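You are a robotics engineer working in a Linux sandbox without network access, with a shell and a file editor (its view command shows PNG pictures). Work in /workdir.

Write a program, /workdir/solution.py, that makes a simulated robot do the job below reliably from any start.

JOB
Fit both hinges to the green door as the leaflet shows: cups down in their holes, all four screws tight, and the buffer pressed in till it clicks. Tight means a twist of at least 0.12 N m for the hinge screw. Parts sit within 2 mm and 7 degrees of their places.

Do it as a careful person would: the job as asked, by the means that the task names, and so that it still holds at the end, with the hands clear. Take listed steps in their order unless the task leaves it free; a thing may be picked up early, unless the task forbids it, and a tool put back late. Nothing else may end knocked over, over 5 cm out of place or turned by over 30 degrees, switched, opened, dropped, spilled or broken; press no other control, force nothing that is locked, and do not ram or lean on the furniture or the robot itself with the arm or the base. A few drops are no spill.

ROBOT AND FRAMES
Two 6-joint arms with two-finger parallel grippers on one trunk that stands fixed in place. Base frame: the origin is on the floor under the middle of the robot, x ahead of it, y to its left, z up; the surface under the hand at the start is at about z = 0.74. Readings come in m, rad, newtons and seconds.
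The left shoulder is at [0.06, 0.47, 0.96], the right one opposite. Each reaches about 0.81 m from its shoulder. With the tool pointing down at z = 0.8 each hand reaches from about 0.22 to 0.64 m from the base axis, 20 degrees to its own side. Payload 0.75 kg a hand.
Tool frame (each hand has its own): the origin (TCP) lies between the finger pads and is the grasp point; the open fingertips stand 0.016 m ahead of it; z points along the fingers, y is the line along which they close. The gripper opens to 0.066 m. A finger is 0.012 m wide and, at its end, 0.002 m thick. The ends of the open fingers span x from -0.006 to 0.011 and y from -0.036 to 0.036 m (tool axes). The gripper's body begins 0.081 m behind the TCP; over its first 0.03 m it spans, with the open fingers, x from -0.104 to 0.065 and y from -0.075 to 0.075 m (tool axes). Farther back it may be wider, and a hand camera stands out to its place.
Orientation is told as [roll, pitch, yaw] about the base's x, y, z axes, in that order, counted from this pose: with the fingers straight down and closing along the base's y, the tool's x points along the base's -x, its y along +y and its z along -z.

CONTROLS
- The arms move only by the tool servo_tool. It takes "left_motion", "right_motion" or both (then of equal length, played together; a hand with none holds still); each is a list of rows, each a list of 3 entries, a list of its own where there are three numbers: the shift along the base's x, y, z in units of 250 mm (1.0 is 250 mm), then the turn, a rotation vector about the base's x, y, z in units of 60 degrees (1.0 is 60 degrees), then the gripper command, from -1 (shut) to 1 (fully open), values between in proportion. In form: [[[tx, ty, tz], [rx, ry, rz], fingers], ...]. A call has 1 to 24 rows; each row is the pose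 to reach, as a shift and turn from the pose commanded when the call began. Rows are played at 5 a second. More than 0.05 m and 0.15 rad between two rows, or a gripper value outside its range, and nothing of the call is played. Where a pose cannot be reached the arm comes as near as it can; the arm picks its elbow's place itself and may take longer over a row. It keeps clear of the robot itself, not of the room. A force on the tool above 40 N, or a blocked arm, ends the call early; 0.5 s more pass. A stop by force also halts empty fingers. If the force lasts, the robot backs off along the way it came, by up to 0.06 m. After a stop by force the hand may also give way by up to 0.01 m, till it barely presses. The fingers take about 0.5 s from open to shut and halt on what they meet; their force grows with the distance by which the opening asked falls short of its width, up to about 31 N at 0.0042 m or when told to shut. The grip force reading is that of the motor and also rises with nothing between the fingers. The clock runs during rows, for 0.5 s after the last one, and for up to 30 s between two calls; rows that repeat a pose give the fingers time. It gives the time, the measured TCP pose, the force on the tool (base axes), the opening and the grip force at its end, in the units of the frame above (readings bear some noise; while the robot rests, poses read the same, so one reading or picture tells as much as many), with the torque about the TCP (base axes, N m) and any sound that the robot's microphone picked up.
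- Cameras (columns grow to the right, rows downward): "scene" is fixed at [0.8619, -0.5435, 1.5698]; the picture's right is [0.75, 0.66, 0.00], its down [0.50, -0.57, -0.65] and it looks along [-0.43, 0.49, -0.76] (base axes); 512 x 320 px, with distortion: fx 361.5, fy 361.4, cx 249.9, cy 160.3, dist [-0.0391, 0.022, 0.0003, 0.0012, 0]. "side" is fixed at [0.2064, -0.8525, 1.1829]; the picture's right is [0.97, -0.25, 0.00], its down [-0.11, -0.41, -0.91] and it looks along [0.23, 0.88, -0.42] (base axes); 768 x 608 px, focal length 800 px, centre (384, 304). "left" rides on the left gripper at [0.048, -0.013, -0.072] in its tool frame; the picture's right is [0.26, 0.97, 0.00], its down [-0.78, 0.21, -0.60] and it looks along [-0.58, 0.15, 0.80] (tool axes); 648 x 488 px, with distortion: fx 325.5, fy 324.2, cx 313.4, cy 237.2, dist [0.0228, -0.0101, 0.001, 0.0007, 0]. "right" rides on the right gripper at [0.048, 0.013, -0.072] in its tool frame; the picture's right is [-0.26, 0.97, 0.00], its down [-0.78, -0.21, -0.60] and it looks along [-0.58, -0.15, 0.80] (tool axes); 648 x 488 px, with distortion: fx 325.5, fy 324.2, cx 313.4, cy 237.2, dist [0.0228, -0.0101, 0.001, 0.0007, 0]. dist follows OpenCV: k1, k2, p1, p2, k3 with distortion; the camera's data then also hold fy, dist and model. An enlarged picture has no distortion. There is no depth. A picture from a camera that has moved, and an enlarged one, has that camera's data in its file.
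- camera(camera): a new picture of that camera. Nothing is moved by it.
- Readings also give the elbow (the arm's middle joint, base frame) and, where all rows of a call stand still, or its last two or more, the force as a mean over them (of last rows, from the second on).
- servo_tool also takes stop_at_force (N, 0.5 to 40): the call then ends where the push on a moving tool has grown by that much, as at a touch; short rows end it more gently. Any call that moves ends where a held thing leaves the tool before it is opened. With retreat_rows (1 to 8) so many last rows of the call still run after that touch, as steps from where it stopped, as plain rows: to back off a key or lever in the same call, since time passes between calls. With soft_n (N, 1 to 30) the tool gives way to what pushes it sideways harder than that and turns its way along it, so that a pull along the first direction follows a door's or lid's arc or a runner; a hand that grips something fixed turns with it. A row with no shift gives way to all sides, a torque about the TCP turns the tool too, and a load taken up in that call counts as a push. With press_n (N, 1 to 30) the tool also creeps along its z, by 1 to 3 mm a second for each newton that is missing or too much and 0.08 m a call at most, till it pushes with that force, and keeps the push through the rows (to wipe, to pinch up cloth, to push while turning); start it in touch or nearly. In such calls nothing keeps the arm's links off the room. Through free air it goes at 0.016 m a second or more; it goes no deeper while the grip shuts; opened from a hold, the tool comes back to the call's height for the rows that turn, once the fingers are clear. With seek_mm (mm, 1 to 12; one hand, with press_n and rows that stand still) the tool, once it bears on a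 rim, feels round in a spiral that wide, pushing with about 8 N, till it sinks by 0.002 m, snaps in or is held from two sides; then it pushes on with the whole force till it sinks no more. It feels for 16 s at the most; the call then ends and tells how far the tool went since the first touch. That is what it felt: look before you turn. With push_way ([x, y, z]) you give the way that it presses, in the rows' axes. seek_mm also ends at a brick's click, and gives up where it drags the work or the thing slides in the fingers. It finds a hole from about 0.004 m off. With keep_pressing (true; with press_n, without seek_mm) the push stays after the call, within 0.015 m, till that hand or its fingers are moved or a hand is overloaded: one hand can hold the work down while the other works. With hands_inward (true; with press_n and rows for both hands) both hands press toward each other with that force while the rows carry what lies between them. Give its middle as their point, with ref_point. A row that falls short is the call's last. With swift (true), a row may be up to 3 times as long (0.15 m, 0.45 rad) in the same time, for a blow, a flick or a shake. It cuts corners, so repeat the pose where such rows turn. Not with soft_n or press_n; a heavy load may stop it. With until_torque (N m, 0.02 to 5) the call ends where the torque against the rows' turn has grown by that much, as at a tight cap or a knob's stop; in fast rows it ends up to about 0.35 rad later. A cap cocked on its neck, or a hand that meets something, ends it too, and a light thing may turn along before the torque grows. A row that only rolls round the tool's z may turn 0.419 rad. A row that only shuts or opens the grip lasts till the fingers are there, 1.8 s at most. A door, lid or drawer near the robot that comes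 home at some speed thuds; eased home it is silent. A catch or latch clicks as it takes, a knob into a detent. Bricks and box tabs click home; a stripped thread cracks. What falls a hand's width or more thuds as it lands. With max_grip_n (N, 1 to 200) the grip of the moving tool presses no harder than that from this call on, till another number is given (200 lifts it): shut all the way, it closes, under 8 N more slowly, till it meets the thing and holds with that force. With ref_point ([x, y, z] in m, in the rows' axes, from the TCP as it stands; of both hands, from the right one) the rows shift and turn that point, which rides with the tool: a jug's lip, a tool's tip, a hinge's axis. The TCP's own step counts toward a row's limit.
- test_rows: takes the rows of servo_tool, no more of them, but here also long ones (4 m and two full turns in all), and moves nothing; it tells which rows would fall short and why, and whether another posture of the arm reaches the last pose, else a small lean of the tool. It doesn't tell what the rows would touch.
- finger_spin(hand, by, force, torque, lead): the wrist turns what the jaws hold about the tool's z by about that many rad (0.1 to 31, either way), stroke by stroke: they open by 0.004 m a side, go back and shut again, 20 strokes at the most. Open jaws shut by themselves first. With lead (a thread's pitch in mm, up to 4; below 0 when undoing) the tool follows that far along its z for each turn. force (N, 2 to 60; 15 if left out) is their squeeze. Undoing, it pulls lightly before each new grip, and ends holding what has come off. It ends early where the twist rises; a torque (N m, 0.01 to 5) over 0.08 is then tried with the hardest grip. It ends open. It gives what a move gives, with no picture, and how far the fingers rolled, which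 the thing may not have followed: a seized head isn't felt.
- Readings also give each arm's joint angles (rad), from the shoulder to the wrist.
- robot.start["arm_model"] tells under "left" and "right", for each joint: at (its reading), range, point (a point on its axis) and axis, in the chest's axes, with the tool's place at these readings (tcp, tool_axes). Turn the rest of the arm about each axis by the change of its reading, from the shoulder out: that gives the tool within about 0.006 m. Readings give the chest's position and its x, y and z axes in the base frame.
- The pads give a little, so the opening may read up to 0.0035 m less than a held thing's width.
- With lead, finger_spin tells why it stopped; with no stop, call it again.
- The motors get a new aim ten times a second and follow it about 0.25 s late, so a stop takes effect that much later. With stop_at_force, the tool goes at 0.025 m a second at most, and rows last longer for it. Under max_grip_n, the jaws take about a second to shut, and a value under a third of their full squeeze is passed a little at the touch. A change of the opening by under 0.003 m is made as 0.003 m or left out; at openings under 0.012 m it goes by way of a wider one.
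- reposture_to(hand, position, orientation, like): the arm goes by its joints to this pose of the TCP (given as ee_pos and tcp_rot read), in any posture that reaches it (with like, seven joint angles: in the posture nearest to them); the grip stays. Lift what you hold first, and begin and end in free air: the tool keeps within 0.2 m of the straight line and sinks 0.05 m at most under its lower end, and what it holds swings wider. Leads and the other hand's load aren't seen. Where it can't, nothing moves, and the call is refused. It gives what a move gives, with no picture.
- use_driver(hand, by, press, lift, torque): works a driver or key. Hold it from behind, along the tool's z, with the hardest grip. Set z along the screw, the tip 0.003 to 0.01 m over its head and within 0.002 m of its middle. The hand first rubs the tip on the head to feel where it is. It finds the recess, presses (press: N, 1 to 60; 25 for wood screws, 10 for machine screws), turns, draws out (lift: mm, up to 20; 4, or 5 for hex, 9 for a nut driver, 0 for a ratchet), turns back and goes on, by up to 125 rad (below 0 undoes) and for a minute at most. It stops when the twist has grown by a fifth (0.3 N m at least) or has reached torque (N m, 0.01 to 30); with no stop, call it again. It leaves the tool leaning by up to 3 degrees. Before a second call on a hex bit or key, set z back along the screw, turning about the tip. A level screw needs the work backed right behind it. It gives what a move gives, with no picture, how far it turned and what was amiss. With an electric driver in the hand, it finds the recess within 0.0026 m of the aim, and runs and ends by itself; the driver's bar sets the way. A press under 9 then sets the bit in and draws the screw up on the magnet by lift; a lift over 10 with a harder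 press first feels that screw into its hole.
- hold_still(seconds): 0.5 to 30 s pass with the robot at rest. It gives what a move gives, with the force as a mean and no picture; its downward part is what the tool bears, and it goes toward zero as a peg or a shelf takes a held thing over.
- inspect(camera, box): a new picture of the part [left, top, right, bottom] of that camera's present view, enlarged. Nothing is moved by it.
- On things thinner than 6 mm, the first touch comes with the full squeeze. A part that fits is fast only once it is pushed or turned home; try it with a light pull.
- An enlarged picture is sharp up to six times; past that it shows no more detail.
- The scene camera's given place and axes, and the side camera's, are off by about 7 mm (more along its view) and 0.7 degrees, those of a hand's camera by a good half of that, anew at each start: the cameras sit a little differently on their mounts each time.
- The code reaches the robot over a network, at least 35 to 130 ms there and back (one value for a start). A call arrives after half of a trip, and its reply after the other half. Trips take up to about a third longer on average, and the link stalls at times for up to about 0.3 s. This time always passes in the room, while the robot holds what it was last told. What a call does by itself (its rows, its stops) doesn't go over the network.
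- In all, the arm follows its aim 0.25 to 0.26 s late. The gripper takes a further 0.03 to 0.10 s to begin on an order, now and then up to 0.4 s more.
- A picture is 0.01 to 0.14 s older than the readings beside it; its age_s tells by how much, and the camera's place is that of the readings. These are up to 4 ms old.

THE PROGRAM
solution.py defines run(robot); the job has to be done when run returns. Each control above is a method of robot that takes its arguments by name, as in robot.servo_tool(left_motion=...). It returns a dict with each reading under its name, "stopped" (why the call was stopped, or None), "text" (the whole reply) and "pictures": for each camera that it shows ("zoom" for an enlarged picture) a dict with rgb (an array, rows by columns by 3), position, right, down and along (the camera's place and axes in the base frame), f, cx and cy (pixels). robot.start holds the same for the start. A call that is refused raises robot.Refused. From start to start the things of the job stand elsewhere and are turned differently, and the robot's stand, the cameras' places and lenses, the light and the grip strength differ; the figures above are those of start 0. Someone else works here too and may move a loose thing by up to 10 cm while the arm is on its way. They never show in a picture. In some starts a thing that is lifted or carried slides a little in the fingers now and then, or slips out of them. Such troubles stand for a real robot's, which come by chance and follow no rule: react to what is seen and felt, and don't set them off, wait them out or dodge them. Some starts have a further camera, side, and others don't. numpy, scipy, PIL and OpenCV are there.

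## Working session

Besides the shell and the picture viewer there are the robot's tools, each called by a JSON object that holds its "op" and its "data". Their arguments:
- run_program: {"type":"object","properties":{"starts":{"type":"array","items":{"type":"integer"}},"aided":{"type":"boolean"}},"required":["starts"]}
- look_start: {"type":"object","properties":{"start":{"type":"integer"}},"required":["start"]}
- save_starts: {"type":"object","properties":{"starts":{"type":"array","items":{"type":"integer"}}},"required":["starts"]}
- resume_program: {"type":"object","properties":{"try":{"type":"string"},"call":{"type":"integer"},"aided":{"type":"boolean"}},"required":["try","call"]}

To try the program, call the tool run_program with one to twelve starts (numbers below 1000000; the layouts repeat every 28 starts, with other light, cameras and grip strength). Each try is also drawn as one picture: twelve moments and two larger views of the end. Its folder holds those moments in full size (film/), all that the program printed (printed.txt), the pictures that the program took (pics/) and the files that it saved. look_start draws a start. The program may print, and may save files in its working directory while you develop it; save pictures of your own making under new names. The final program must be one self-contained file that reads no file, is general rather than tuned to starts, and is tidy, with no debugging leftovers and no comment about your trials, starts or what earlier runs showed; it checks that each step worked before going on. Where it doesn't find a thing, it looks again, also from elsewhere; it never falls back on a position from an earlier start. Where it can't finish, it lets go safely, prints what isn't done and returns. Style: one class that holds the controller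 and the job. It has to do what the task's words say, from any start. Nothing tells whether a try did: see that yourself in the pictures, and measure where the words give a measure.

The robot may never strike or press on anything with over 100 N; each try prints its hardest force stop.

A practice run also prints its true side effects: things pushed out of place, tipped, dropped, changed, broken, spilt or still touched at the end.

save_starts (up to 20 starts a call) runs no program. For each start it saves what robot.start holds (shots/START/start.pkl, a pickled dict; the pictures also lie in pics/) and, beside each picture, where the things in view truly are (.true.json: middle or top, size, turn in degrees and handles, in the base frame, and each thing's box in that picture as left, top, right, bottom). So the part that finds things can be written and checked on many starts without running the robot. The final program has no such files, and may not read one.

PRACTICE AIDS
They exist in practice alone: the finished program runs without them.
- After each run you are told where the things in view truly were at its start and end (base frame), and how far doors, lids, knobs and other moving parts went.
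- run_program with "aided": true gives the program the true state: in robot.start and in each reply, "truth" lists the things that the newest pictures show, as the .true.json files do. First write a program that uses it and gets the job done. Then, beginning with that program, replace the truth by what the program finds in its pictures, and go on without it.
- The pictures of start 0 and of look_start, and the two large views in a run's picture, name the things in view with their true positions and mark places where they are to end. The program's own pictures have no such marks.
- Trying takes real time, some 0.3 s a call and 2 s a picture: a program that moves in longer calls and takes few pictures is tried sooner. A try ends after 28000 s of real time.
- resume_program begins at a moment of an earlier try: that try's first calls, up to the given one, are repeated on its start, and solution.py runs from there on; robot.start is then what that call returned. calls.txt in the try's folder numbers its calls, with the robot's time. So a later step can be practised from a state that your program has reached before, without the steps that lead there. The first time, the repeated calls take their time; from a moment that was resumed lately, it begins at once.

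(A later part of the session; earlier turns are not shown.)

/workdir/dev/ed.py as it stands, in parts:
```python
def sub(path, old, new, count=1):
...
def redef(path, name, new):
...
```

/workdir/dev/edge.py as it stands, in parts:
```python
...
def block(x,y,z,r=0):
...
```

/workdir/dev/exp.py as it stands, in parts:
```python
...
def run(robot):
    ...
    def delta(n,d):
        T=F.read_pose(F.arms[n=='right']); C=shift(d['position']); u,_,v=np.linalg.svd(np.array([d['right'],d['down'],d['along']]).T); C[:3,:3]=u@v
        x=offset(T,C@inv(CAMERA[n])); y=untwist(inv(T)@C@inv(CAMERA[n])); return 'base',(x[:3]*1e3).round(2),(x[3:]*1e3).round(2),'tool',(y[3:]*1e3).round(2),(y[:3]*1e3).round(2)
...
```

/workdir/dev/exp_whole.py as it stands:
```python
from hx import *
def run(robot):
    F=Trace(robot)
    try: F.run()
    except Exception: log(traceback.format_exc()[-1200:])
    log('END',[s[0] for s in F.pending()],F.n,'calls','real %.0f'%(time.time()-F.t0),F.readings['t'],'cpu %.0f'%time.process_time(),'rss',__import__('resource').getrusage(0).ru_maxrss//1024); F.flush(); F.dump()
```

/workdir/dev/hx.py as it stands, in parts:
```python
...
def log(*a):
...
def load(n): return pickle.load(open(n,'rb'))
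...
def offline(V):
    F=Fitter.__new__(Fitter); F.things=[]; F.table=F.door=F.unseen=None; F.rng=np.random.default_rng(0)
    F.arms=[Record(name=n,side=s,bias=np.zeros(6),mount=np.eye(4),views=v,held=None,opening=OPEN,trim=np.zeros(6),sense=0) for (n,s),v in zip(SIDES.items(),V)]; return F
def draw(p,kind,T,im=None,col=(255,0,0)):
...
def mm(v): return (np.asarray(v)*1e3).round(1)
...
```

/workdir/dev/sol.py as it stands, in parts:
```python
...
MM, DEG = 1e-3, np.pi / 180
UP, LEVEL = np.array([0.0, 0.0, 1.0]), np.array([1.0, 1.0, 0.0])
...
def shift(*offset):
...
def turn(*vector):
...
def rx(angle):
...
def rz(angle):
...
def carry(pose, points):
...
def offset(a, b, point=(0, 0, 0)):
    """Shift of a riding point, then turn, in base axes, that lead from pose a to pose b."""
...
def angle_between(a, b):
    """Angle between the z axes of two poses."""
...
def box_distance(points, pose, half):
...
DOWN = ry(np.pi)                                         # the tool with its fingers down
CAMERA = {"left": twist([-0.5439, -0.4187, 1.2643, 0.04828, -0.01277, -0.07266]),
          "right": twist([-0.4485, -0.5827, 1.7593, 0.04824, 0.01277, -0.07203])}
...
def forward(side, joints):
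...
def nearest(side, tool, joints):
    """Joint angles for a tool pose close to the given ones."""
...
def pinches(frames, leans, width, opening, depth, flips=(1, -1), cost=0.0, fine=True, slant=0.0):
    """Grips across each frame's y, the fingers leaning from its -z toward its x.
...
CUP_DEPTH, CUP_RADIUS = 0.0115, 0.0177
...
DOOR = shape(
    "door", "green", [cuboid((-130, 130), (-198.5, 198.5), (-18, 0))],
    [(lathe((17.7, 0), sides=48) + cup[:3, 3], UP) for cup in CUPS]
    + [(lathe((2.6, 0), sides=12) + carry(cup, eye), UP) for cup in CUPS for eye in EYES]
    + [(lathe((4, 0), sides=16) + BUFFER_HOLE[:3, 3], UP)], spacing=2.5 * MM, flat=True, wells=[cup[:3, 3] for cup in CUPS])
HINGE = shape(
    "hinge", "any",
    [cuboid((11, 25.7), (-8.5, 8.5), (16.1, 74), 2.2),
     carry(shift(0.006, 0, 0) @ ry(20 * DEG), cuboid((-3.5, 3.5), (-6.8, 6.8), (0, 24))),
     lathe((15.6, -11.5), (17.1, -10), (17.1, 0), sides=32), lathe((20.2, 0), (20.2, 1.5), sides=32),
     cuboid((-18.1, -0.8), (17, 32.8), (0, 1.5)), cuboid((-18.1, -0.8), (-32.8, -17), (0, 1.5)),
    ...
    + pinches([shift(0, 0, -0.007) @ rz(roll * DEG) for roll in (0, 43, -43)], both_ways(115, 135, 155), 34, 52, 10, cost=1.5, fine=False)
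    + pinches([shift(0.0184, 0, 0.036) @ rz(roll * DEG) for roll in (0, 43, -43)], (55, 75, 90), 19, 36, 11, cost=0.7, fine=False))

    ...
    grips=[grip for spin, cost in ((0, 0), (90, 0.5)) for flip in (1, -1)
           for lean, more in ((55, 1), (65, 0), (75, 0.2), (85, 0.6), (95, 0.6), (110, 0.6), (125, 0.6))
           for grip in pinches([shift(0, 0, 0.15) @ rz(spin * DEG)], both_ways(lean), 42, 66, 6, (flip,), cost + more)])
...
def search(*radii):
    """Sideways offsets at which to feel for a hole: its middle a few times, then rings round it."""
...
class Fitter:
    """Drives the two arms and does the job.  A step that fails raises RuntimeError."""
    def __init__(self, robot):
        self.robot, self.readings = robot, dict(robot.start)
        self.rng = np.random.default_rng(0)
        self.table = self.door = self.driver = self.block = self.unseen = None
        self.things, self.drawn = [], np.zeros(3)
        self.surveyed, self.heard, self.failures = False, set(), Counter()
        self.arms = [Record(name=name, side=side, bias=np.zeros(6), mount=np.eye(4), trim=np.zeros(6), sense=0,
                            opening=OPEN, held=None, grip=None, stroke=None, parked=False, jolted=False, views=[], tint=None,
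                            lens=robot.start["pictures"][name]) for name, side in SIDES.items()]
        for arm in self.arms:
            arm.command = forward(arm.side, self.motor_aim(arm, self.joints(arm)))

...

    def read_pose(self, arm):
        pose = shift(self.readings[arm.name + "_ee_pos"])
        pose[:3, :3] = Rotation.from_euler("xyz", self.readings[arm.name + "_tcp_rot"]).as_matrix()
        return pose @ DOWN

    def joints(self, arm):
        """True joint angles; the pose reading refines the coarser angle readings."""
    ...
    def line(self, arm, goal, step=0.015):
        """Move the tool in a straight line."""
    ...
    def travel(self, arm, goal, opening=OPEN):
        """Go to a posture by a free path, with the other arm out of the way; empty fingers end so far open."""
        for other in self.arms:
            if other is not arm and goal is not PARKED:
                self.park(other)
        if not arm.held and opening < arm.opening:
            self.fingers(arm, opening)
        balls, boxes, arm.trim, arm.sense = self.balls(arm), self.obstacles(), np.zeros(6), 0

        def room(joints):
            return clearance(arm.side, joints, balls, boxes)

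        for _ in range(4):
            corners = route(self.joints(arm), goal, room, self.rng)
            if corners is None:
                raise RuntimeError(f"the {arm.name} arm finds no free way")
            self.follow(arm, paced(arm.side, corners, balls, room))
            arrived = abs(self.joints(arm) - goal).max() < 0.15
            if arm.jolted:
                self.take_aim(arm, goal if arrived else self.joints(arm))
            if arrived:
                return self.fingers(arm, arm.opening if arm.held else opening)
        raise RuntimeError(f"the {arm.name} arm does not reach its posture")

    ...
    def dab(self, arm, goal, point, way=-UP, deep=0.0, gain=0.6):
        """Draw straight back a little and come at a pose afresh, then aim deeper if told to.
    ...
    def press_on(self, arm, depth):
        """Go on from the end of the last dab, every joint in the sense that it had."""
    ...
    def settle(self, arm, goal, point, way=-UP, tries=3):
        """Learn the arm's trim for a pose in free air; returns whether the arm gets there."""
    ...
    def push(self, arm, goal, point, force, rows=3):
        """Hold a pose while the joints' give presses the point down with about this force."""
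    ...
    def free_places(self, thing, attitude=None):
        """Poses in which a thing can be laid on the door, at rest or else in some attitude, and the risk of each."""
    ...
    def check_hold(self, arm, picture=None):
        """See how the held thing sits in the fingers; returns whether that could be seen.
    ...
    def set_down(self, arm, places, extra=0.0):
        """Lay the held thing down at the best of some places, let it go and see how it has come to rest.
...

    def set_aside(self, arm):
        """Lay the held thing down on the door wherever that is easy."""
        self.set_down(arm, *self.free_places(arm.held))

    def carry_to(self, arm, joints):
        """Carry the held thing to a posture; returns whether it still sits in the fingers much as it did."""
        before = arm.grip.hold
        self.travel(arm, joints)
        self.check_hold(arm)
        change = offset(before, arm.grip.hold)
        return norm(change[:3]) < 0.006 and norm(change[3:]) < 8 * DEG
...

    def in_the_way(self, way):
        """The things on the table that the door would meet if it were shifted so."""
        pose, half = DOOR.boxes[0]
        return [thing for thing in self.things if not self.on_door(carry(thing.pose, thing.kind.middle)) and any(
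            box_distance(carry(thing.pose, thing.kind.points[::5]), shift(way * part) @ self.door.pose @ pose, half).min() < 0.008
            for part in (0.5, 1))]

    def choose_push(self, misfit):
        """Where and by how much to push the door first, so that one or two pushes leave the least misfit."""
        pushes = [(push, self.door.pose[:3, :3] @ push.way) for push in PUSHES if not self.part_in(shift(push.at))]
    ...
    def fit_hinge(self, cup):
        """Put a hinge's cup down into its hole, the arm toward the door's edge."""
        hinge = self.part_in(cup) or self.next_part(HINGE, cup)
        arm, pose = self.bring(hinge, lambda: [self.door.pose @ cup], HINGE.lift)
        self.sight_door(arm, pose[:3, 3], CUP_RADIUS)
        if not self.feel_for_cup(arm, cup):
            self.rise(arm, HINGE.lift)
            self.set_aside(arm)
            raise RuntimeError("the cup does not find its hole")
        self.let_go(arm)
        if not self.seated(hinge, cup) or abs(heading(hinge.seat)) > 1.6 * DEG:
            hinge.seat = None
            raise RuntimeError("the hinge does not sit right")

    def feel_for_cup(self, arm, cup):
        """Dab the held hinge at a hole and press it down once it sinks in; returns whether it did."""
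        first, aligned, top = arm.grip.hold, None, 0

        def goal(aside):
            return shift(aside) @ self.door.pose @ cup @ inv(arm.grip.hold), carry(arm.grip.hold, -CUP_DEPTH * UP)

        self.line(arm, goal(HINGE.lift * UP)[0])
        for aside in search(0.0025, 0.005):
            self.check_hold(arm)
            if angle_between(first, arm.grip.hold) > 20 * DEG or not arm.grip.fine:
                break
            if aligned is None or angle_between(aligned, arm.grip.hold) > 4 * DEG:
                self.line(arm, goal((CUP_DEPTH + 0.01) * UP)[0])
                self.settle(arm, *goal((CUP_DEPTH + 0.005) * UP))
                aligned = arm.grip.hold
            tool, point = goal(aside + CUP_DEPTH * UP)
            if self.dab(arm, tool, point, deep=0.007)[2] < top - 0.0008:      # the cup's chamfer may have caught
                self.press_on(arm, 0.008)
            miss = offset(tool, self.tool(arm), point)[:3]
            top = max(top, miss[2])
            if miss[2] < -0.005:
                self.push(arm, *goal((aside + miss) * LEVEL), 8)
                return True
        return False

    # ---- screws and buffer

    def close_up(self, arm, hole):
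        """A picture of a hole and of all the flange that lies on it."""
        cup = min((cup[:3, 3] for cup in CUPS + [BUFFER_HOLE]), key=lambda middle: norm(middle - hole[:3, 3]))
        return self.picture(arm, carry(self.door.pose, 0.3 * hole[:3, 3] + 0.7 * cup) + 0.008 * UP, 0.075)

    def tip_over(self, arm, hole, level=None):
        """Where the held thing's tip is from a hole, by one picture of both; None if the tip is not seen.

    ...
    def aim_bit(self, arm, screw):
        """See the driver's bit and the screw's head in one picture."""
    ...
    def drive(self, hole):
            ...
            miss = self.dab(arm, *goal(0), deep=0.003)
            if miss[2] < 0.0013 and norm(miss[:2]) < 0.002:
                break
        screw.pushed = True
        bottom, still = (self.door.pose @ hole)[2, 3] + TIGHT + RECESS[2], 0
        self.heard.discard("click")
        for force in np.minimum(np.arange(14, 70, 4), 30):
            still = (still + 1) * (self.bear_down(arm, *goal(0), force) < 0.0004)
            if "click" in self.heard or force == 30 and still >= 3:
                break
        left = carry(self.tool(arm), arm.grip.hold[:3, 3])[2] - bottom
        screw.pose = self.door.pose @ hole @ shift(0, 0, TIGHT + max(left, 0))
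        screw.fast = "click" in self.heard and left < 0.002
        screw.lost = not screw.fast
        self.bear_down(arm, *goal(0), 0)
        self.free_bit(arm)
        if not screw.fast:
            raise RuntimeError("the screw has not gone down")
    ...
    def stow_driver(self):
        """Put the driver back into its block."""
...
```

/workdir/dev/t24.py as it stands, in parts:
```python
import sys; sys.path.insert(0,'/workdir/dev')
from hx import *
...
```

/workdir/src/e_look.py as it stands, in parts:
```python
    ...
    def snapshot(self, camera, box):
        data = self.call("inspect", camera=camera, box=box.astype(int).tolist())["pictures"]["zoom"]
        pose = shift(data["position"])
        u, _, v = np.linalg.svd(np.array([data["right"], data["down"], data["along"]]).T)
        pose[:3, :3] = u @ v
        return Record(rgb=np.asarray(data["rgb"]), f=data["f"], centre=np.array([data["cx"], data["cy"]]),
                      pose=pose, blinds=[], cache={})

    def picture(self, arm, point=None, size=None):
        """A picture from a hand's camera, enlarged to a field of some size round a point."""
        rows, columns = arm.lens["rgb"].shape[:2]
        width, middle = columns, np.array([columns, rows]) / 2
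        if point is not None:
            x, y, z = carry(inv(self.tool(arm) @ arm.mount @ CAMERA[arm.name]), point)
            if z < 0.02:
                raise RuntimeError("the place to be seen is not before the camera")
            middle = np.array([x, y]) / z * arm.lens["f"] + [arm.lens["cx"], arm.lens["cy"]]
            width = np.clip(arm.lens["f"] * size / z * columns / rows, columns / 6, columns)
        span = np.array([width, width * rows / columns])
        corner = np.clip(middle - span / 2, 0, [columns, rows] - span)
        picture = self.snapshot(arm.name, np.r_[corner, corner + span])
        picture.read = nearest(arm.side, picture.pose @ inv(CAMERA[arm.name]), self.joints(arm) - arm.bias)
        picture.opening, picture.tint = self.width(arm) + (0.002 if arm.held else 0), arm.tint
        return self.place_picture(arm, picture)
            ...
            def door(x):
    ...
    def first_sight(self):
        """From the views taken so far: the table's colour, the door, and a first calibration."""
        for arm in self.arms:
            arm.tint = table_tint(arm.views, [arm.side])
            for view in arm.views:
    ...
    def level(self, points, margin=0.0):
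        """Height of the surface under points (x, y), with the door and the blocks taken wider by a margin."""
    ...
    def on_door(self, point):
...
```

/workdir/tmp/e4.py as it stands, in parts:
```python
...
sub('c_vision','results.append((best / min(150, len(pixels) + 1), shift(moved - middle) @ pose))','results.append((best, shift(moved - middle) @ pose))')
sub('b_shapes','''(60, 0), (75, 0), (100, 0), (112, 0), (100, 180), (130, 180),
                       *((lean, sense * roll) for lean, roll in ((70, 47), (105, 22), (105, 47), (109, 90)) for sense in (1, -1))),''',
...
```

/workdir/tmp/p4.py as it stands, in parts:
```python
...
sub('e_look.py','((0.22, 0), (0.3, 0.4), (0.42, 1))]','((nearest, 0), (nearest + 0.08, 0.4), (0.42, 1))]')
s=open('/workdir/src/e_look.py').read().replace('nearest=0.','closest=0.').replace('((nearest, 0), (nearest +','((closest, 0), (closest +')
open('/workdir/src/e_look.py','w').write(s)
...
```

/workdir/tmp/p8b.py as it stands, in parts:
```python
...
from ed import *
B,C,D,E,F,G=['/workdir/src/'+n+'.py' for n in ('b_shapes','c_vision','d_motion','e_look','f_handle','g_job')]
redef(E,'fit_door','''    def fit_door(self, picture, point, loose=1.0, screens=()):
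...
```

```bash
cd /workdir; cat > /tmp/e1.py <<'E'
import sys; sys.path.insert(0,'/workdir/dev')
from ed import *
import re
s=open('/workdir/src/e_look.py').read().replace('CAMERA[arm.name]','arm.camera'); open('/workdir/src/e_look.py','w').write(s)
sub('f_handle','CAMERA[arm.name]','arm.camera')
sub('d_motion','''trim=np.zeros(6), sense=0,
''','''trim=np.zeros(6), sense=0, zero=np.zeros(6),
''')
sub('d_motion','''        for arm in self.arms:
            arm.command = forward(''','''        for arm in self.arms:                             # a camera may sit farther along its view than usual
            usual, given = self.read_pose(arm) @ CAMERA[arm.name], camera_pose(arm.lens)
            arm.camera = CAMERA[arm.name] @ shift(0, 0, (given - usual)[2, 3] / min(given[2, 2], -0.5))
            arm.command = forward(''')
redef('d_motion','read_pose','''
    def read_pose(self, arm):
        """The tool's pose by the motors; the small constant error of this reading is learnt from the camera's finer one."""
        attitude = Rotation.from_euler("xyz", self.readings[arm.name + "_tcp_rot"]).as_rotvec()
        return shift(self.readings[arm.name + "_ee_pos"] + arm.zero[:3]) @ turn(arm.zero[3:]) @ turn(attitude) @ DOWN
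''')
sub('e_look','''        pose = shift(data["position"])
        u, _, v = np.linalg.svd(np.array([data["right"], data["down"], data["along"]]).T)
        pose[:3, :3] = u @ v
''','')
sub('e_look','pose=pose, blinds=[], cache={})','pose=camera_pose(data), blinds=[], cache={})')
sub('e_look','''        picture.read = nearest(arm.side, picture.pose @ inv(arm.camera), self.joints(arm) - arm.bias)
''','''        read = picture.pose @ inv(arm.camera)
        arm.zero = arm.zero + 0.15 * np.clip(offset(self.read_pose(arm), read), -0.0015, 0.0015)
        picture.read = nearest(arm.side, read, self.joints(arm) - arm.bias)
''')
s=open('/workdir/src/c_vision.py').read(); i=s.index('def ')
open('/workdir/src/c_vision.py','w').write(s[:i]+'''def camera_pose(data):
    pose = shift(data["position"])
    u, _, v = np.linalg.svd(np.array([data["right"], data["down"], data["along"]]).T)
    pose[:3, :3] = u @ v
    return pose


'''+s[i:])
redef('g_job','feel_for_cup','''
    def feel_for_cup(self, arm, cup):
        """Dab the held hinge at a hole and press it down once it sinks in; returns whether it did."""
        first, aligned, depths = arm.grip.hold, None, []

        def goal(aside):
            return shift(aside) @ self.door.pose @ cup @ inv(arm.grip.hold), carry(arm.grip.hold, -CUP_DEPTH * UP)

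        self.line(arm, goal(HINGE.lift * UP)[0])
        for aside in search(0.0025, 0.005):
            self.check_hold(arm)
            if angle_between(first, arm.grip.hold) > 20 * DEG or not arm.grip.fine:
                break
            if aligned is None or angle_between(aligned, arm.grip.hold) > 4 * DEG:
                self.line(arm, goal((CUP_DEPTH + 0.01) * UP)[0])
                self.settle(arm, *goal((CUP_DEPTH + 0.005) * UP))
                aligned, has_sunk = arm.grip.hold, False
            tool, point = goal(aside + CUP_DEPTH * UP)
            depths.append(self.dab(arm, tool, point, deep=0.007)[2])
            if depths[-1] < max(depths[:-1], default=0) - 0.0008:      # the cup's chamfer may have caught
                self.press_on(arm, 0.008)
            miss = offset(tool, self.tool(arm), point)[:3]
            if miss[2] < -0.005:
                self.push(arm, *goal((aside + miss) * LEVEL), 8)
                if has_sunk or self.hangs_level(arm):
                    return True
                has_sunk = True                           # it may only have given way in the fingers
                self.line(arm, goal((aside + miss) * LEVEL + (CUP_DEPTH + 0.005) * UP)[0])
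        return False

    def hangs_level(self, arm):
        """Whether the held hinge is seen where it should be in the fingers, and level."""
        seen = self.check_hold(arm, self.picture(arm, carry(self.tool(arm) @ arm.grip.hold, HINGE.middle), 0.15))
        return seen and (self.tool(arm) @ arm.grip.hold)[2, 2] > np.cos(7 * DEG)
''')
redef('g_job','in_the_way','''
    def in_the_way(self, way):
        """The things on the table that the door would come up against if it were shifted so."""
        pose, half = DOOR.boxes[0]
        return [thing for thing in self.things if not self.on_door(carry(thing.pose, thing.kind.middle))
                for gaps in [[box_distance(carry(thing.pose, thing.kind.points[::5]), shift(way * part) @ self.door.pose @ pose, half)
                              for part in (0, 0.5, 1)]]
                if np.any((np.minimum(*gaps[1:]) < 0.008) & (np.minimum(*gaps[1:]) < gaps[0] - 0.002))]
''')
redef('f_handle','set_aside','''
    def set_aside(self, arm):
        """Lay the held thing down on the door wherever that is easy; failing that, the driver goes into its block."""
        try:
            self.set_down(arm, *self.free_places(arm.held))
        except RuntimeError:
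            if arm.held is not self.driver:
                raise
            self.stow_driver()
''')
sub('b_shapes','''    + pinches([shift(0.0184, 0, 0.036) @''','''    + pinches([shift(0, 0, -0.007) @ rz(roll * DEG) @ rx(skew * DEG)
               for roll, skew in ((65, -15), (-65, 15), (22, -15), (-22, 15), (22, 0), (-22, 0))],
              (115, 135, 155), 34, 62, 12, cost=2, fine=False)
    + pinches([shift(0.0184, 0, 0.036) @''')
sub('b_shapes','((55, 1), (65, 0), (75, 0.2),','((55, 1), (65, 0.25), (75, 0),')
sub('g_job','''        for _ in range(4):
            miss = self.dab(arm, *goal(0), deep=0.003)
            if miss[2] < 0.0013 and norm(miss[:2]) < 0.002:
                break
''','''        for tried in range(8):
            miss = self.dab(arm, *goal(0), deep=0.003)
            if miss[2] < 0.0013 + 0.0004 * tried and norm(miss[:2]) < 0.002:
                break
            if tried % 2:
                self.settle(arm, *goal(0.009), tries=1)
                screw.lost = not self.aim_bit(arm, screw)
            if screw.lost or tried == 7:
                raise RuntimeError("the bit does not find the screw's recess")
''')
sub('g_job','''            if "click" in self.heard or force == 30 and still >= 3:
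''','''            slid = norm(offset(goal(0)[0], self.tool(arm), arm.grip.hold[:3, 3])[:2]) > 0.009
            if "click" in self.heard or slid or force == 30 and still >= 3:
''')
E
python /tmp/e1.py && ./build.sh; python dev/fn.py box_distance turn drive | head -70; sed -i 's/mount=np.eye(4),views=v/mount=np.eye(4),camera=CAMERA[n],zero=np.zeros(6),views=v/' dev/hx.py; sed -n '/def on_seated/,/^def pic/p' dev/hx.py | cut -c1-200
```

```text
def box_distance(points, pose, half):
    d = abs((points - pose[:3, 3]) @ pose[:3, :3]) - half
    return norm(np.maximum(d, 0), axis=-1) + np.minimum(d.max(-1), 0)

def turn(*vector):
    pose = np.eye(4)
    pose[:3, :3] = cv2.Rodrigues(np.hstack(vector).astype(float))[0]
    return pose

    def drive(self, hole):
        """Run a standing screw in with the electric driver until it is tight."""
        screw = self.part_in(hole)
        arm, pose = self.bring(self.driver, lambda: rolled(shift(carry(screw.pose, RECESS) - 0.006 * UP)), DRAW)

        def goal(height):
            return shift(carry(screw.pose, RECESS) + height * UP) @ rz(heading(pose)) @ inv(arm.grip.hold), arm.grip.hold[:3, 3]

        self.line(arm, goal(0.025)[0])
        for height in (0.018, 0.009):
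            self.settle(arm, *goal(height), tries=2)
            if not self.aim_bit(arm, screw) and height > 0.01:     # the driver itself may hide the head
                self.rise(arm, DRAW - height)
                self.sight_door(arm, screw.pose[:3, 3], 0.012)
                if not self.stands(arm, screw):
                    screw.lost = True
                    raise RuntimeError("the screw is not seen under the bit")
                self.line(arm, goal(DRAW)[0])
                self.line(arm, goal(0.02)[0])
        for tried in range(8):
            miss = self.dab(arm, *goal(0), deep=0.003)
            if miss[2] < 0.0013 + 0.0004 * tried and norm(miss[:2]) < 0.002:
                break
            if tried % 2:
                self.settle(arm, *goal(0.009), tries=1)
                screw.lost = not self.aim_bit(arm, screw)
            if screw.lost or tried == 7:
                raise RuntimeError("the bit does not find the screw's recess")
        screw.pushed = True
        bottom, still = (self.door.pose @ hole)[2, 3] + TIGHT + RECESS[2], 0
        self.heard.discard("click")
        for force in np.minimum(np.arange(14, 70, 4), 30):
            still = (still + 1) * (self.bear_down(arm, *goal(0), force) < 0.0004)
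            slid = norm(offset(goal(0)[0], self.tool(arm), arm.grip.hold[:3, 3])[:2]) > 0.009
            if "click" in self.heard or slid or force == 30 and still >= 3:
                break
        left = carry(self.tool(arm), arm.grip.hold[:3, 3])[2] - bottom
        screw.pose = self.door.pose @ hole @ shift(0, 0, TIGHT + max(left, 0))
        screw.fast = "click" in self.heard and left < 0.002
        screw.lost = not screw.fast
        self.bear_down(arm, *goal(0), 0)
        self.free_bit(arm)
        if not screw.fast:
            raise RuntimeError("the screw has not gone down")

    def on_seated(s,r,h,cup,*a): s.tag((HINGE,h.pose)); e=getattr(h,'error',np.zeros(6)); s.lg('seated',r,'%.2f'%h.score,(e[:3]/DEG).round(1),mm(e[3:]),[ (t['centre'],t['yaw'],t['tilt']) for t in s.pi
    def report(s,e): s.lg('FAIL',e,'|',s.why if 'left the' in str(e) else '')
    def follow(s,arm,path):
        st=Record(path=np.array(path),q0=s.joints(arm),side=arm.side,balls=s.balls(arm),boxes=s.obstacles(),n=s.n)
        try: return super().follow(arm,path)
        except RuntimeError as e:
            st.q1=s.joints(arm); st.text=s.readings['text']; save('stop%d'%s.n,st); raise
    def attempt(s,m,*a):
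        if s.n>getattr(s,'limit',1300): sol.TRIES=0; raise SystemError('call limit')
        s.lg('STEP',next((p[0] for p in s.pending() if p[1]==m),''),m.__name__,'t=%.0f real=%.0f'%(s.readings['t'],time.time()-s.t0))
        r=super().attempt(m,*a); s.flush(); return r
    def flush(s):
        for i,p in enumerate(s.pics):
            if p is not None and not getattr(p,'stored',0):
                p.stored=1; q=Record(**{**vars(p),'cache':{}}); q.rgb=cv2.imencode('.jpg',p.rgb,[1,95])[1]; save('p%03d'%i,q)
            if p is not None and i<len(s.pics)-2: s.pics[i]=None
    def restore(s,path):
        S=relink(load(path)); lens=[a.lens for a in s.arms]
        s.arms,s.things,s.door,s.driver,s.block,s.n=S.arms,S.things,S.door,S.driver,S.block,S.n; s.drawn=getattr(S,'drawn',s.drawn)
    def __init__(s,robot):
        if 'left' not in robot.start.get('pictures',{}): robot.start.setdefault('pictures',{}).update(left=None,right=None)
        super().__init__(robot)
    def check(s,name):
        pics,s.pics=s.pics,[]; s.dump(name); s.pics=pics; s.lg('CHECKPOINT',name)
traced(Trace,'fit_hole','press_on','push','shove','fit_flange','find_driver','spot_driver','survey','fingers','servo','take_aim','examine','check_hold','fit_door','choose_grip','dab','set_down','seate
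def pic(run,i):
```

```bash
cd /workdir; cp dev/exp_whole.py dev/exp.py; python - <<'E'
import re,glob,numpy as np
M=[]
for f in glob.glob('runs/05[4-9]*/log.txt')+glob.glob('runs/06*/log.txt'):
    for blk in open(f,errors='ignore').read().split('STEP'):
        if 'tighten' in blk[:30] and 'FAIL' not in blk:
            b=[np.hypot(*map(float,m.split()[:2])) for m in re.findall(r'bear [1-9]\d* sank \S+ \[([^\]]*)\]',blk)]
            if b: M.append(max(b))
print(len(M),np.sort(M)[-8:].round(1))
E
python - <<'E'
import sys; sys.path.insert(0,'/workdir/dev')
from hx import *
class R: pass
for s in (0,15,3):
    r=R(); r.start=load(f'/workdir/shots/{s}/start.pkl'); F=Fitter(r); print([mm((inv(CAMERA[a.name])@a.camera)[:3,3]) for a in F.arms])
E
```

```text
94 [4.1 4.1 4.1 4.6 4.8 5.  5.2 5.3]
[array([-0. ,  0. , -0.1]), array([-0. ,  0. , -0.2])]
[array([-0. ,  0. ,  2.3]), array([-0. ,  0. , -0.3])]
[array([-0. ,  0. ,  0.5]), array([-0. , -0. ,  0.1])]
```

{"op": "run_program", "data": {"starts": [174,206,215,221,204,200], "aided": true}}

```text
start 174: the program ran to its end; ended at 1229 s after 579 calls; force stops 0; side effects: none; picture: runs/064_start174/film.png
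truly, at the start (base frame, m): concealed hinge middle [0.468, 0.26, 0.786], turned -94.0 degrees; concealed hinge middle [0.624, 0.382, 0.763], turned -35.0 degrees; hinge screw middle [0.346, -0.353, 0.744], turned 119.0 degrees; hinge screw middle [0.666, -0.303, 0.744], turned -62.0 degrees; hinge screw middle [0.414, -0.284, 0.744], turned -88.0 degrees; door buffer middle [0.341, -0.427, 0.748], turned -60.0 degrees; electric cross screwdriver middle [0.571, -0.39, 0.899], turned -82.0 degrees; way bar (green end pushed in: it drives in; red: o middle [0.566, -0.39, 0.848], slid to 0.005 (shut -0.005, open 0.005); cross screwdriver middle [0.583, -0.472, 0.841], turned -82.0 degrees; electric cross screwdriver shaft middle [0.572, -0.389, 0.795], turned to -0.0 degrees (shut 0.0, open 360.0); screw block middle [0.445, -0.35, 0.749], turned -90.0 degrees; tool block middle [0.578, -0.432, 0.775], turned -82.0 degrees; wall unit door middle [0.505, -0.05, 0.749], turned -90.0 degrees; hinge block middle [0.591, 0.249, 0.749], turned -86.0 degrees
truly, at the end (base frame, m): concealed hinge middle [0.616, -0.167, 0.789], turned -89.0 degrees; concealed hinge middle [0.616, 0.063, 0.789], turned -89.0 degrees; hinge screw middle [0.604, 0.039, 0.755], turned 14.0 degrees; hinge screw middle [0.604, -0.143, 0.755], turned 58.0 degrees; hinge screw middle [0.604, 0.087, 0.755], turned 37.0 degrees; hinge screw middle [0.604, -0.191, 0.755], turned 44.0 degrees; door buffer middle [0.401, -0.052, 0.758], turned -178.0 degrees; electric cross screwdriver middle [0.569, -0.392, 0.899], turned -73.0 degrees; screw block middle [0.445, -0.35, 0.749], turned -90.0 degrees; way bar (green end pushed in: it drives in; red: o middle [0.564, -0.392, 0.848], slid to 0.005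 (shut -0.005, open 0.005); cross screwdriver middle [0.582, -0.472, 0.841], turned -82.0 degrees; electric cross screwdriver shaft middle [0.57, -0.39, 0.795], turned to -7925.2 degrees (shut 0.0, open 360.0); tool block middle [0.576, -0.432, 0.775], turned -82.0 degrees
truly, parts that move: way bar (green end pushed in: it drives in; red: o slides from -5 (shut) to 5 (open) mm: 5 at the start, 5 to 5 on the way, 5 at the end; electric cross screwdriver shaft turns from 0 (shut) to 360 (open) degrees: -0 at the start, -7925.2 to 1.1 on the way, -7925.2 at the end

start 206: the program ran to its end; ended at 1506 s after 727 calls; force stops 0; side effects: none; picture: runs/064_start206/film.png
truly, at the start (base frame, m): concealed hinge middle [0.634, 0.4, 0.783], turned -157.0 degrees; concealed hinge middle [0.451, 0.332, 0.786], turned 4.0 degrees; hinge screw middle [0.342, -0.129, 0.744], turned 168.0 degrees; hinge screw middle [0.322, -0.281, 0.744], turned 125.0 degrees; hinge screw middle [0.36, -0.315, 0.744], turned -168.0 degrees; hinge screw middle [0.422, -0.262, 0.744], turned 104.0 degrees; door buffer middle [0.388, -0.134, 0.748], turned 157.0 degrees; electric cross screwdriver middle [0.54, -0.197, 0.899], turned -97.0 degrees; way bar (green end pushed in: it drives in; red: o middle [0.535, -0.197, 0.848], slid to 0.005 (shut -0.005, open 0.005); cross screwdriver middle [0.531, -0.281, 0.841], turned -97.0 degrees; screw block middle [0.395, -0.2, 0.749], turned -90.0 degrees; electric cross screwdriver shaft middle [0.541, -0.197, 0.795], turned to -0.0 degrees (shut 0.0, open 360.0); tool block middle [0.536, -0.24, 0.775], turned -97.0 degrees; wall unit door middle [0.455, 0.1, 0.749], turned -90.0 degrees; hinge block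 middle [0.465, 0.41, 0.749], turned -90.0 degrees
truly, at the end (base frame, m): concealed hinge middle [0.566, 0.219, 0.789], turned -88.0 degrees; concealed hinge middle [0.57, -0.011, 0.789], turned -88.0 degrees; hinge screw middle [0.554, 0.195, 0.755], turned 73.0 degrees; hinge screw middle [0.558, -0.035, 0.755], turned 107.0 degrees; hinge screw middle [0.553, 0.243, 0.755], turned 15.0 degrees; hinge screw middle [0.557, 0.013, 0.755], turned 76.0 degrees; door buffer middle [0.353, 0.101, 0.758], turned -114.0 degrees; cross screwdriver middle [0.53, -0.281, 0.841], turned -97.0 degrees; hinge block middle [0.465, 0.41, 0.749], turned -90.0 degrees; electric cross screwdriver middle [0.538, -0.197, 0.899], turned -116.0 degrees; screw block middle [0.395, -0.2, 0.749], turned -90.0 degrees; way bar (green end pushed in: it drives in; red: o middle [0.535, -0.195, 0.848], slid to 0.005 (shut -0.005, open 0.005)
truly, parts that move: way bar (green end pushed in: it drives in; red: o slides from -5 (shut) to 5 (open) mm: 5 at the start, 5 to 5 on the way, 5 at the end; electric cross screwdriver shaft turns from 0 (shut) to 360 (open) degrees: -0 at the start, -7912.5 to 0.7 on the way, -7912 at the end

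start 215: the program ran to its end; ended at 1395 s after 636 calls; force stops 0; side effects: none; picture: runs/064_start215/film.png
truly, at the start (base frame, m): concealed hinge middle [0.375, 0.362, 0.763], turned 101.0 degrees; concealed hinge middle [0.703, 0.292, 0.783], turned -132.0 degrees; hinge screw middle [0.4, -0.225, 0.744], turned 102.0 degrees; hinge screw middle [0.399, -0.096, 0.744], turned -107.0 degrees; hinge screw middle [0.413, -0.394, 0.744], turned 146.0 degrees; hinge screw middle [0.598, -0.301, 0.744], turned -115.0 degrees; door buffer middle [0.57, -0.238, 0.748], turned -54.0 degrees; screw block middle [0.495, -0.3, 0.749], turned -90.0 degrees; wall unit door middle [0.555, 0.0, 0.749], turned -90.0 degrees; electric cross screwdriver middle [0.744, -0.284, 0.899], turned -85.0 degrees; hinge block middle [0.509, 0.297, 0.749], turned -91.0 degrees; way bar (green end pushed in: it drives in; red: o middle [0.739, -0.285, 0.848], slid to 0.005 (shut -0.005, open 0.005); cross screwdriver middle [0.752, -0.368, 0.841], turned -85.0 degrees; electric cross screwdriver shaft middle [0.745, -0.284, 0.795], turned to -0.0 degrees (shut 0.0, open 360.0); tool block middle [0.748, -0.327, 0.775], turned -85.0 degrees
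truly, at the end (base frame, m): concealed hinge middle [0.661, 0.106, 0.789], turned -91.0 degrees; concealed hinge middle [0.661, -0.124, 0.789], turned -89.0 degrees; hinge screw middle [0.649, 0.082, 0.755], turned 44.0 degrees; hinge screw middle [0.649, 0.13, 0.755], turned 28.0 degrees; hinge screw middle [0.649, -0.1, 0.755], turned 104.0 degrees; hinge screw middle [0.649, -0.148, 0.755], turned 107.0 degrees; door buffer middle [0.446, -0.008, 0.758], turned -91.0 degrees; screw block middle [0.495, -0.3, 0.749], turned -90.0 degrees; hinge block middle [0.509, 0.297, 0.749], turned -91.0 degrees
truly, parts that move: way bar (green end pushed in: it drives in; red: o slides from -5 (shut) to 5 (open) mm: 5 at the start, 5 to 5 on the way, 5 at the end; electric cross screwdriver shaft turns from 0 (shut) to 360 (open) degrees: -0 at the start, -7897.4 to -0 on the way, -7897.4 at the end

start 221: the program ran to its end; ended at 1539 s after 694 calls; force stops 0; side effects: none; picture: runs/064_start221/film.png
truly, at the start (base frame, m): concealed hinge middle [0.627, 0.333, 0.783], turned 21.0 degrees; concealed hinge middle [0.697, 0.192, 0.783], turned 60.0 degrees; hinge screw middle [0.601, -0.469, 0.744], turned 30.0 degrees; hinge screw middle [0.643, -0.358, 0.744], turned -99.0 degrees; hinge screw middle [0.542, -0.542, 0.744], turned 143.0 degrees; hinge screw middle [0.586, -0.418, 0.744], turned -118.0 degrees; door buffer middle [0.399, -0.331, 0.748], turned -159.0 degrees; screw block middle [0.495, -0.4, 0.749], turned -90.0 degrees; wall unit door middle [0.555, -0.1, 0.749], turned -90.0 degrees; hinge block middle [0.565, 0.21, 0.749], turned -90.0 degrees
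truly, at the end (base frame, m): concealed hinge middle [0.647, 0.0, 0.789], turned -92.0 degrees; concealed hinge middle [0.638, -0.229, 0.789], turned -93.0 degrees; hinge screw middle [0.624, -0.253, 0.755], turned 121.0 degrees; hinge screw middle [0.636, 0.025, 0.755], turned -48.0 degrees; hinge screw middle [0.626, -0.205, 0.755], turned 43.0 degrees; hinge screw middle [0.634, -0.023, 0.755], turned 109.0 degrees; door buffer middle [0.427, -0.105, 0.758], turned -47.0 degrees; screw block middle [0.495, -0.4, 0.749], turned -90.0 degrees
truly, parts that move: way bar (green end pushed in: it drives in; red: o slides from -5 (shut) to 5 (open) mm: 5 at the start, 5 to 5 on the way, 5 at the end; electric cross screwdriver shaft turns from 0 (shut) to 360 (open) degrees: -0 at the start, -7833.6 to -0 on the way, -7833.5 at the end

start 204: the program ran to its end; ended at 1580 s after 749 calls; force stops 0; side effects: none; picture: runs/064_start204/film.png
truly, at the start (base frame, m): concealed hinge middle [0.474, 0.224, 0.783], turned 53.0 degrees; concealed hinge middle [0.647, 0.386, 0.783], turned -152.0 degrees; hinge screw middle [0.448, -0.109, 0.744], turned -135.0 degrees; hinge screw middle [0.494, -0.429, 0.744], turned -166.0 degrees; hinge screw middle [0.425, -0.01, 0.744], turned -173.0 degrees; hinge screw middle [0.581, -0.467, 0.744], turned -34.0 degrees; door buffer middle [0.633, -0.388, 0.748], turned 48.0 degrees; screw block middle [0.545, -0.35, 0.749], turned -90.0 degrees; wall unit door middle [0.605, -0.05, 0.749], turned -90.0 degrees; hinge block middle [0.615, 0.26, 0.749], turned -90.0 degrees; electric cross screwdriver middle [0.774, -0.353, 0.899], turned -106.0 degrees
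truly, at the end (base frame, m): concealed hinge middle [0.693, -0.156, 0.789], turned -91.0 degrees; concealed hinge middle [0.695, 0.074, 0.789], turned -91.0 degrees; hinge screw middle [0.682, 0.05, 0.755], turned 12.0 degrees; hinge screw middle [0.683, 0.098, 0.755], turned 9.0 degrees; hinge screw middle [0.681, -0.18, 0.755], turned 106.0 degrees; hinge screw middle [0.681, -0.132, 0.755], turned 72.0 degrees; door buffer middle [0.479, -0.039, 0.758], turned -81.0 degrees; screw block middle [0.545, -0.35, 0.749], turned -90.0 degrees
truly, parts that move: way bar (green end pushed in: it drives in; red: o slides from -5 (shut) to 5 (open) mm: 5 at the start, 5 to 5 on the way, 5 at the end; electric cross screwdriver shaft turns from 0 (shut) to 360 (open) degrees: -0 at the start, -8021.1 to 0.9 on the way, -8020.8 at the end

start 200: the program ran to its end; ended at 1447 s after 661 calls; force stops 0; side effects: none; picture: runs/064_start200/film.png
truly, at the start (base frame, m): concealed hinge middle [0.515, 0.451, 0.783], turned -171.0 degrees; concealed hinge middle [0.767, 0.273, 0.783], turned 64.0 degrees; hinge screw middle [0.576, -0.331, 0.744], turned 92.0 degrees; hinge screw middle [0.345, -0.121, 0.744], turned 128.0 degrees; hinge screw middle [0.404, -0.451, 0.744], turned -171.0 degrees; hinge screw middle [0.359, -0.063, 0.744], turned 97.0 degrees; door buffer middle [0.448, -0.362, 0.748], turned -37.0 degrees; screw block middle [0.445, -0.3, 0.749], turned -90.0 degrees; cross screwdriver middle [0.659, -0.391, 0.841], turned -115.0 degrees; electric cross screwdriver middle [0.693, -0.315, 0.899], turned -115.0 degrees; way bar (green end pushed in: it drives in; red: o middle [0.689, -0.313, 0.848], slid to 0.005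 (shut -0.005, open 0.005); tool block middle [0.676, -0.354, 0.775], turned -115.0 degrees; electric cross screwdriver shaft middle [0.694, -0.315, 0.795], turned to -0.0 degrees (shut 0.0, open 360.0); hinge block middle [0.515, 0.31, 0.749], turned -90.0 degrees; wall unit door middle [0.505, 0.0, 0.749], turned -90.0 degrees
truly, at the end (base frame, m): concealed hinge middle [0.528, 0.118, 0.789], turned -92.0 degrees; concealed hinge middle [0.526, -0.111, 0.789], turned -89.0 degrees; hinge screw middle [0.513, -0.135, 0.755], turned 78.0 degrees; hinge screw middle [0.515, 0.143, 0.755], turned 19.0 degrees; hinge screw middle [0.732, -0.047, 0.744], turned 101.0 degrees; hinge screw middle [0.515, 0.095, 0.755], turned 80.0 degrees; door buffer middle [0.448, -0.362, 0.748], turned -37.0 degrees; screw block middle [0.445, -0.3, 0.749], turned -90.0 degrees; hinge block middle [0.515, 0.31, 0.749], turned -90.0 degrees
truly, parts that move: way bar (green end pushed in: it drives in; red: o slides from -5 (shut) to 5 (open) mm: 5 at the start, 5 to 5 on the way, 5 at the end; electric cross screwdriver shaft turns from 0 (shut) to 360 (open) degrees: -0 at the start, -5888.7 to -0 on the way, -5888.4 at the end
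not done: set screw 2
not done: shift the door back
not done: set the buffer
not done: press the buffer in
```

```bash
cd /workdir; for d in runs/064_start*; do echo "== $d"; dev/steps.sh $d | cut -c1-900; done; cat dev/ins.sh
```

```text
== runs/064_start174
== 064_start174
0 survey|75 fit hinge 1|131 fit hinge 2|203 set 3|260 set 1|260 !nogrip screw|261 set 1|312 set 4|374 set 2|417 tighten 1|454 tighten 2|474 tighten 3|492 tighten 4|518 put the driver back|519 !right arm was stopped: stopped in row 7|520 put the driver back|534 set the buffer|562 press the buffer in|576|576| END [] 579 calls real 1478 122
== runs/064_start200
== 064_start200
0 survey|76 fit hinge 1|114 !hinge left the fingers|115 fit hinge 1|160 fit hinge 2|195 set 3|255 set 1|311 set 4|366 set 2|392 !screw left the fingers|393 see|406 set 2|411 !nogrip screw|412 set 2|414 !nogrip screw|415 set 2|417 !nogrip screw|418 PULL|447 set 2|449 !nogrip screw|450 PULL|480 set 2|482 !nogrip screw|483 tighten 1|523 tighten 3|541 tighten 4|585 set 2|598 !nogrip screw|599 set 2|601 !nogrip screw|602 set 2|604 !nogrip screw|605 set 2|607 !nogrip screw|608 set 2|610 !nogrip screw|611 set 2|613 !nogrip screw|614 put the driver back|658|658| END ['set screw 2', 'shift the
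== runs/064_start204
== 064_start204
0 survey|87 draw|158 draw|187 fit hinge 1|200 !hinge left the fingers|201 fit hinge 1|237 fit hinge 2|272 set 3|329 set 1|361 set 4|410 set 2|443 tighten 1|480 tighten 2|499 tighten 3|601 tighten 4|620 put the driver back|654 shift the door back|682 set the buffer|732 press the buffer in|746|746| END [] 749 calls real 1633 157
== runs/064_start206
== 064_start206
0 survey|75 fit hinge 1|134 fit hinge 2|170 set 3|269 !screw does not find its hole|270 fit hinge 2|301 set 3|339 set 1|339 !nogrip screw|340 set 1|372 set 4|445 set 2|501 tighten 1|540 tighten 2|560 tighten 3|601 tighten 4|621 put the driver back|655 set the buffer|709 press the buffer in|724|727| END [] 727 calls real 1687 150
== runs/064_start215
== 064_start215
0 survey|75 draw|102 fit hinge 1|181 fit hinge 2|216 set 3|216 !nogrip screw|217 set 3|275 set 1|330 set 4|368 set 2|397 tighten 1|435 tighten 2|454 tighten 3|504 tighten 4|529 put the driver back|565 set the buffer|617 press the buffer in|632|632| END [] 636 calls real 1533 139
== runs/064_start221
== 064_start221
0 survey|75 draw|106 draw|133 fit hinge 1|190 fit hinge 2|202 !hinge left the fingers|203 fit hinge 2|223 !hinge left the fingers|224 fit hinge 2|296 set 3|309 !screw left the fingers|310 set 3|317 !nogrip screw|318 set 3|320 !nogrip screw|321 set 3|370 set 1|401 set 4|420 !screw left the fingers|421 set 4|458 set 2|489 tighten 1|527 tighten 2|546 tighten 3|566 tighten 4|585 put the driver back|598 shift the door back|628 set the buffer|678 press the buffer in|691|691| END [] 694 calls real 1683 153
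#!/bin/bash
# compact view of the insertions
for d in "$@"; do echo "== $d"; awk '/STEP/{sub(/ real.*/,"");sub(/STEP /,"");printf "\n%s:",$0;next} /FAIL/{sub(/\|.*/,"");printf " <%s>",$0;next} / tip /{gsub(/[\[\](),]/," ");printf " | %s %s %s(%s,%s)",$3,$4,$5,substr($8,4),$9;next} /press_on/{printf " on"} /shove/{printf " sh"} /ROUGH/{if(!r)printf " R";r=1;next} / hold /{r=0} /stands/{printf " stands=%s",$3} /grip .* fine/{printf " g%s%s",substr($4,1,1),$8} /Trace|Error/{print}' $d/log.txt; echo; done
```

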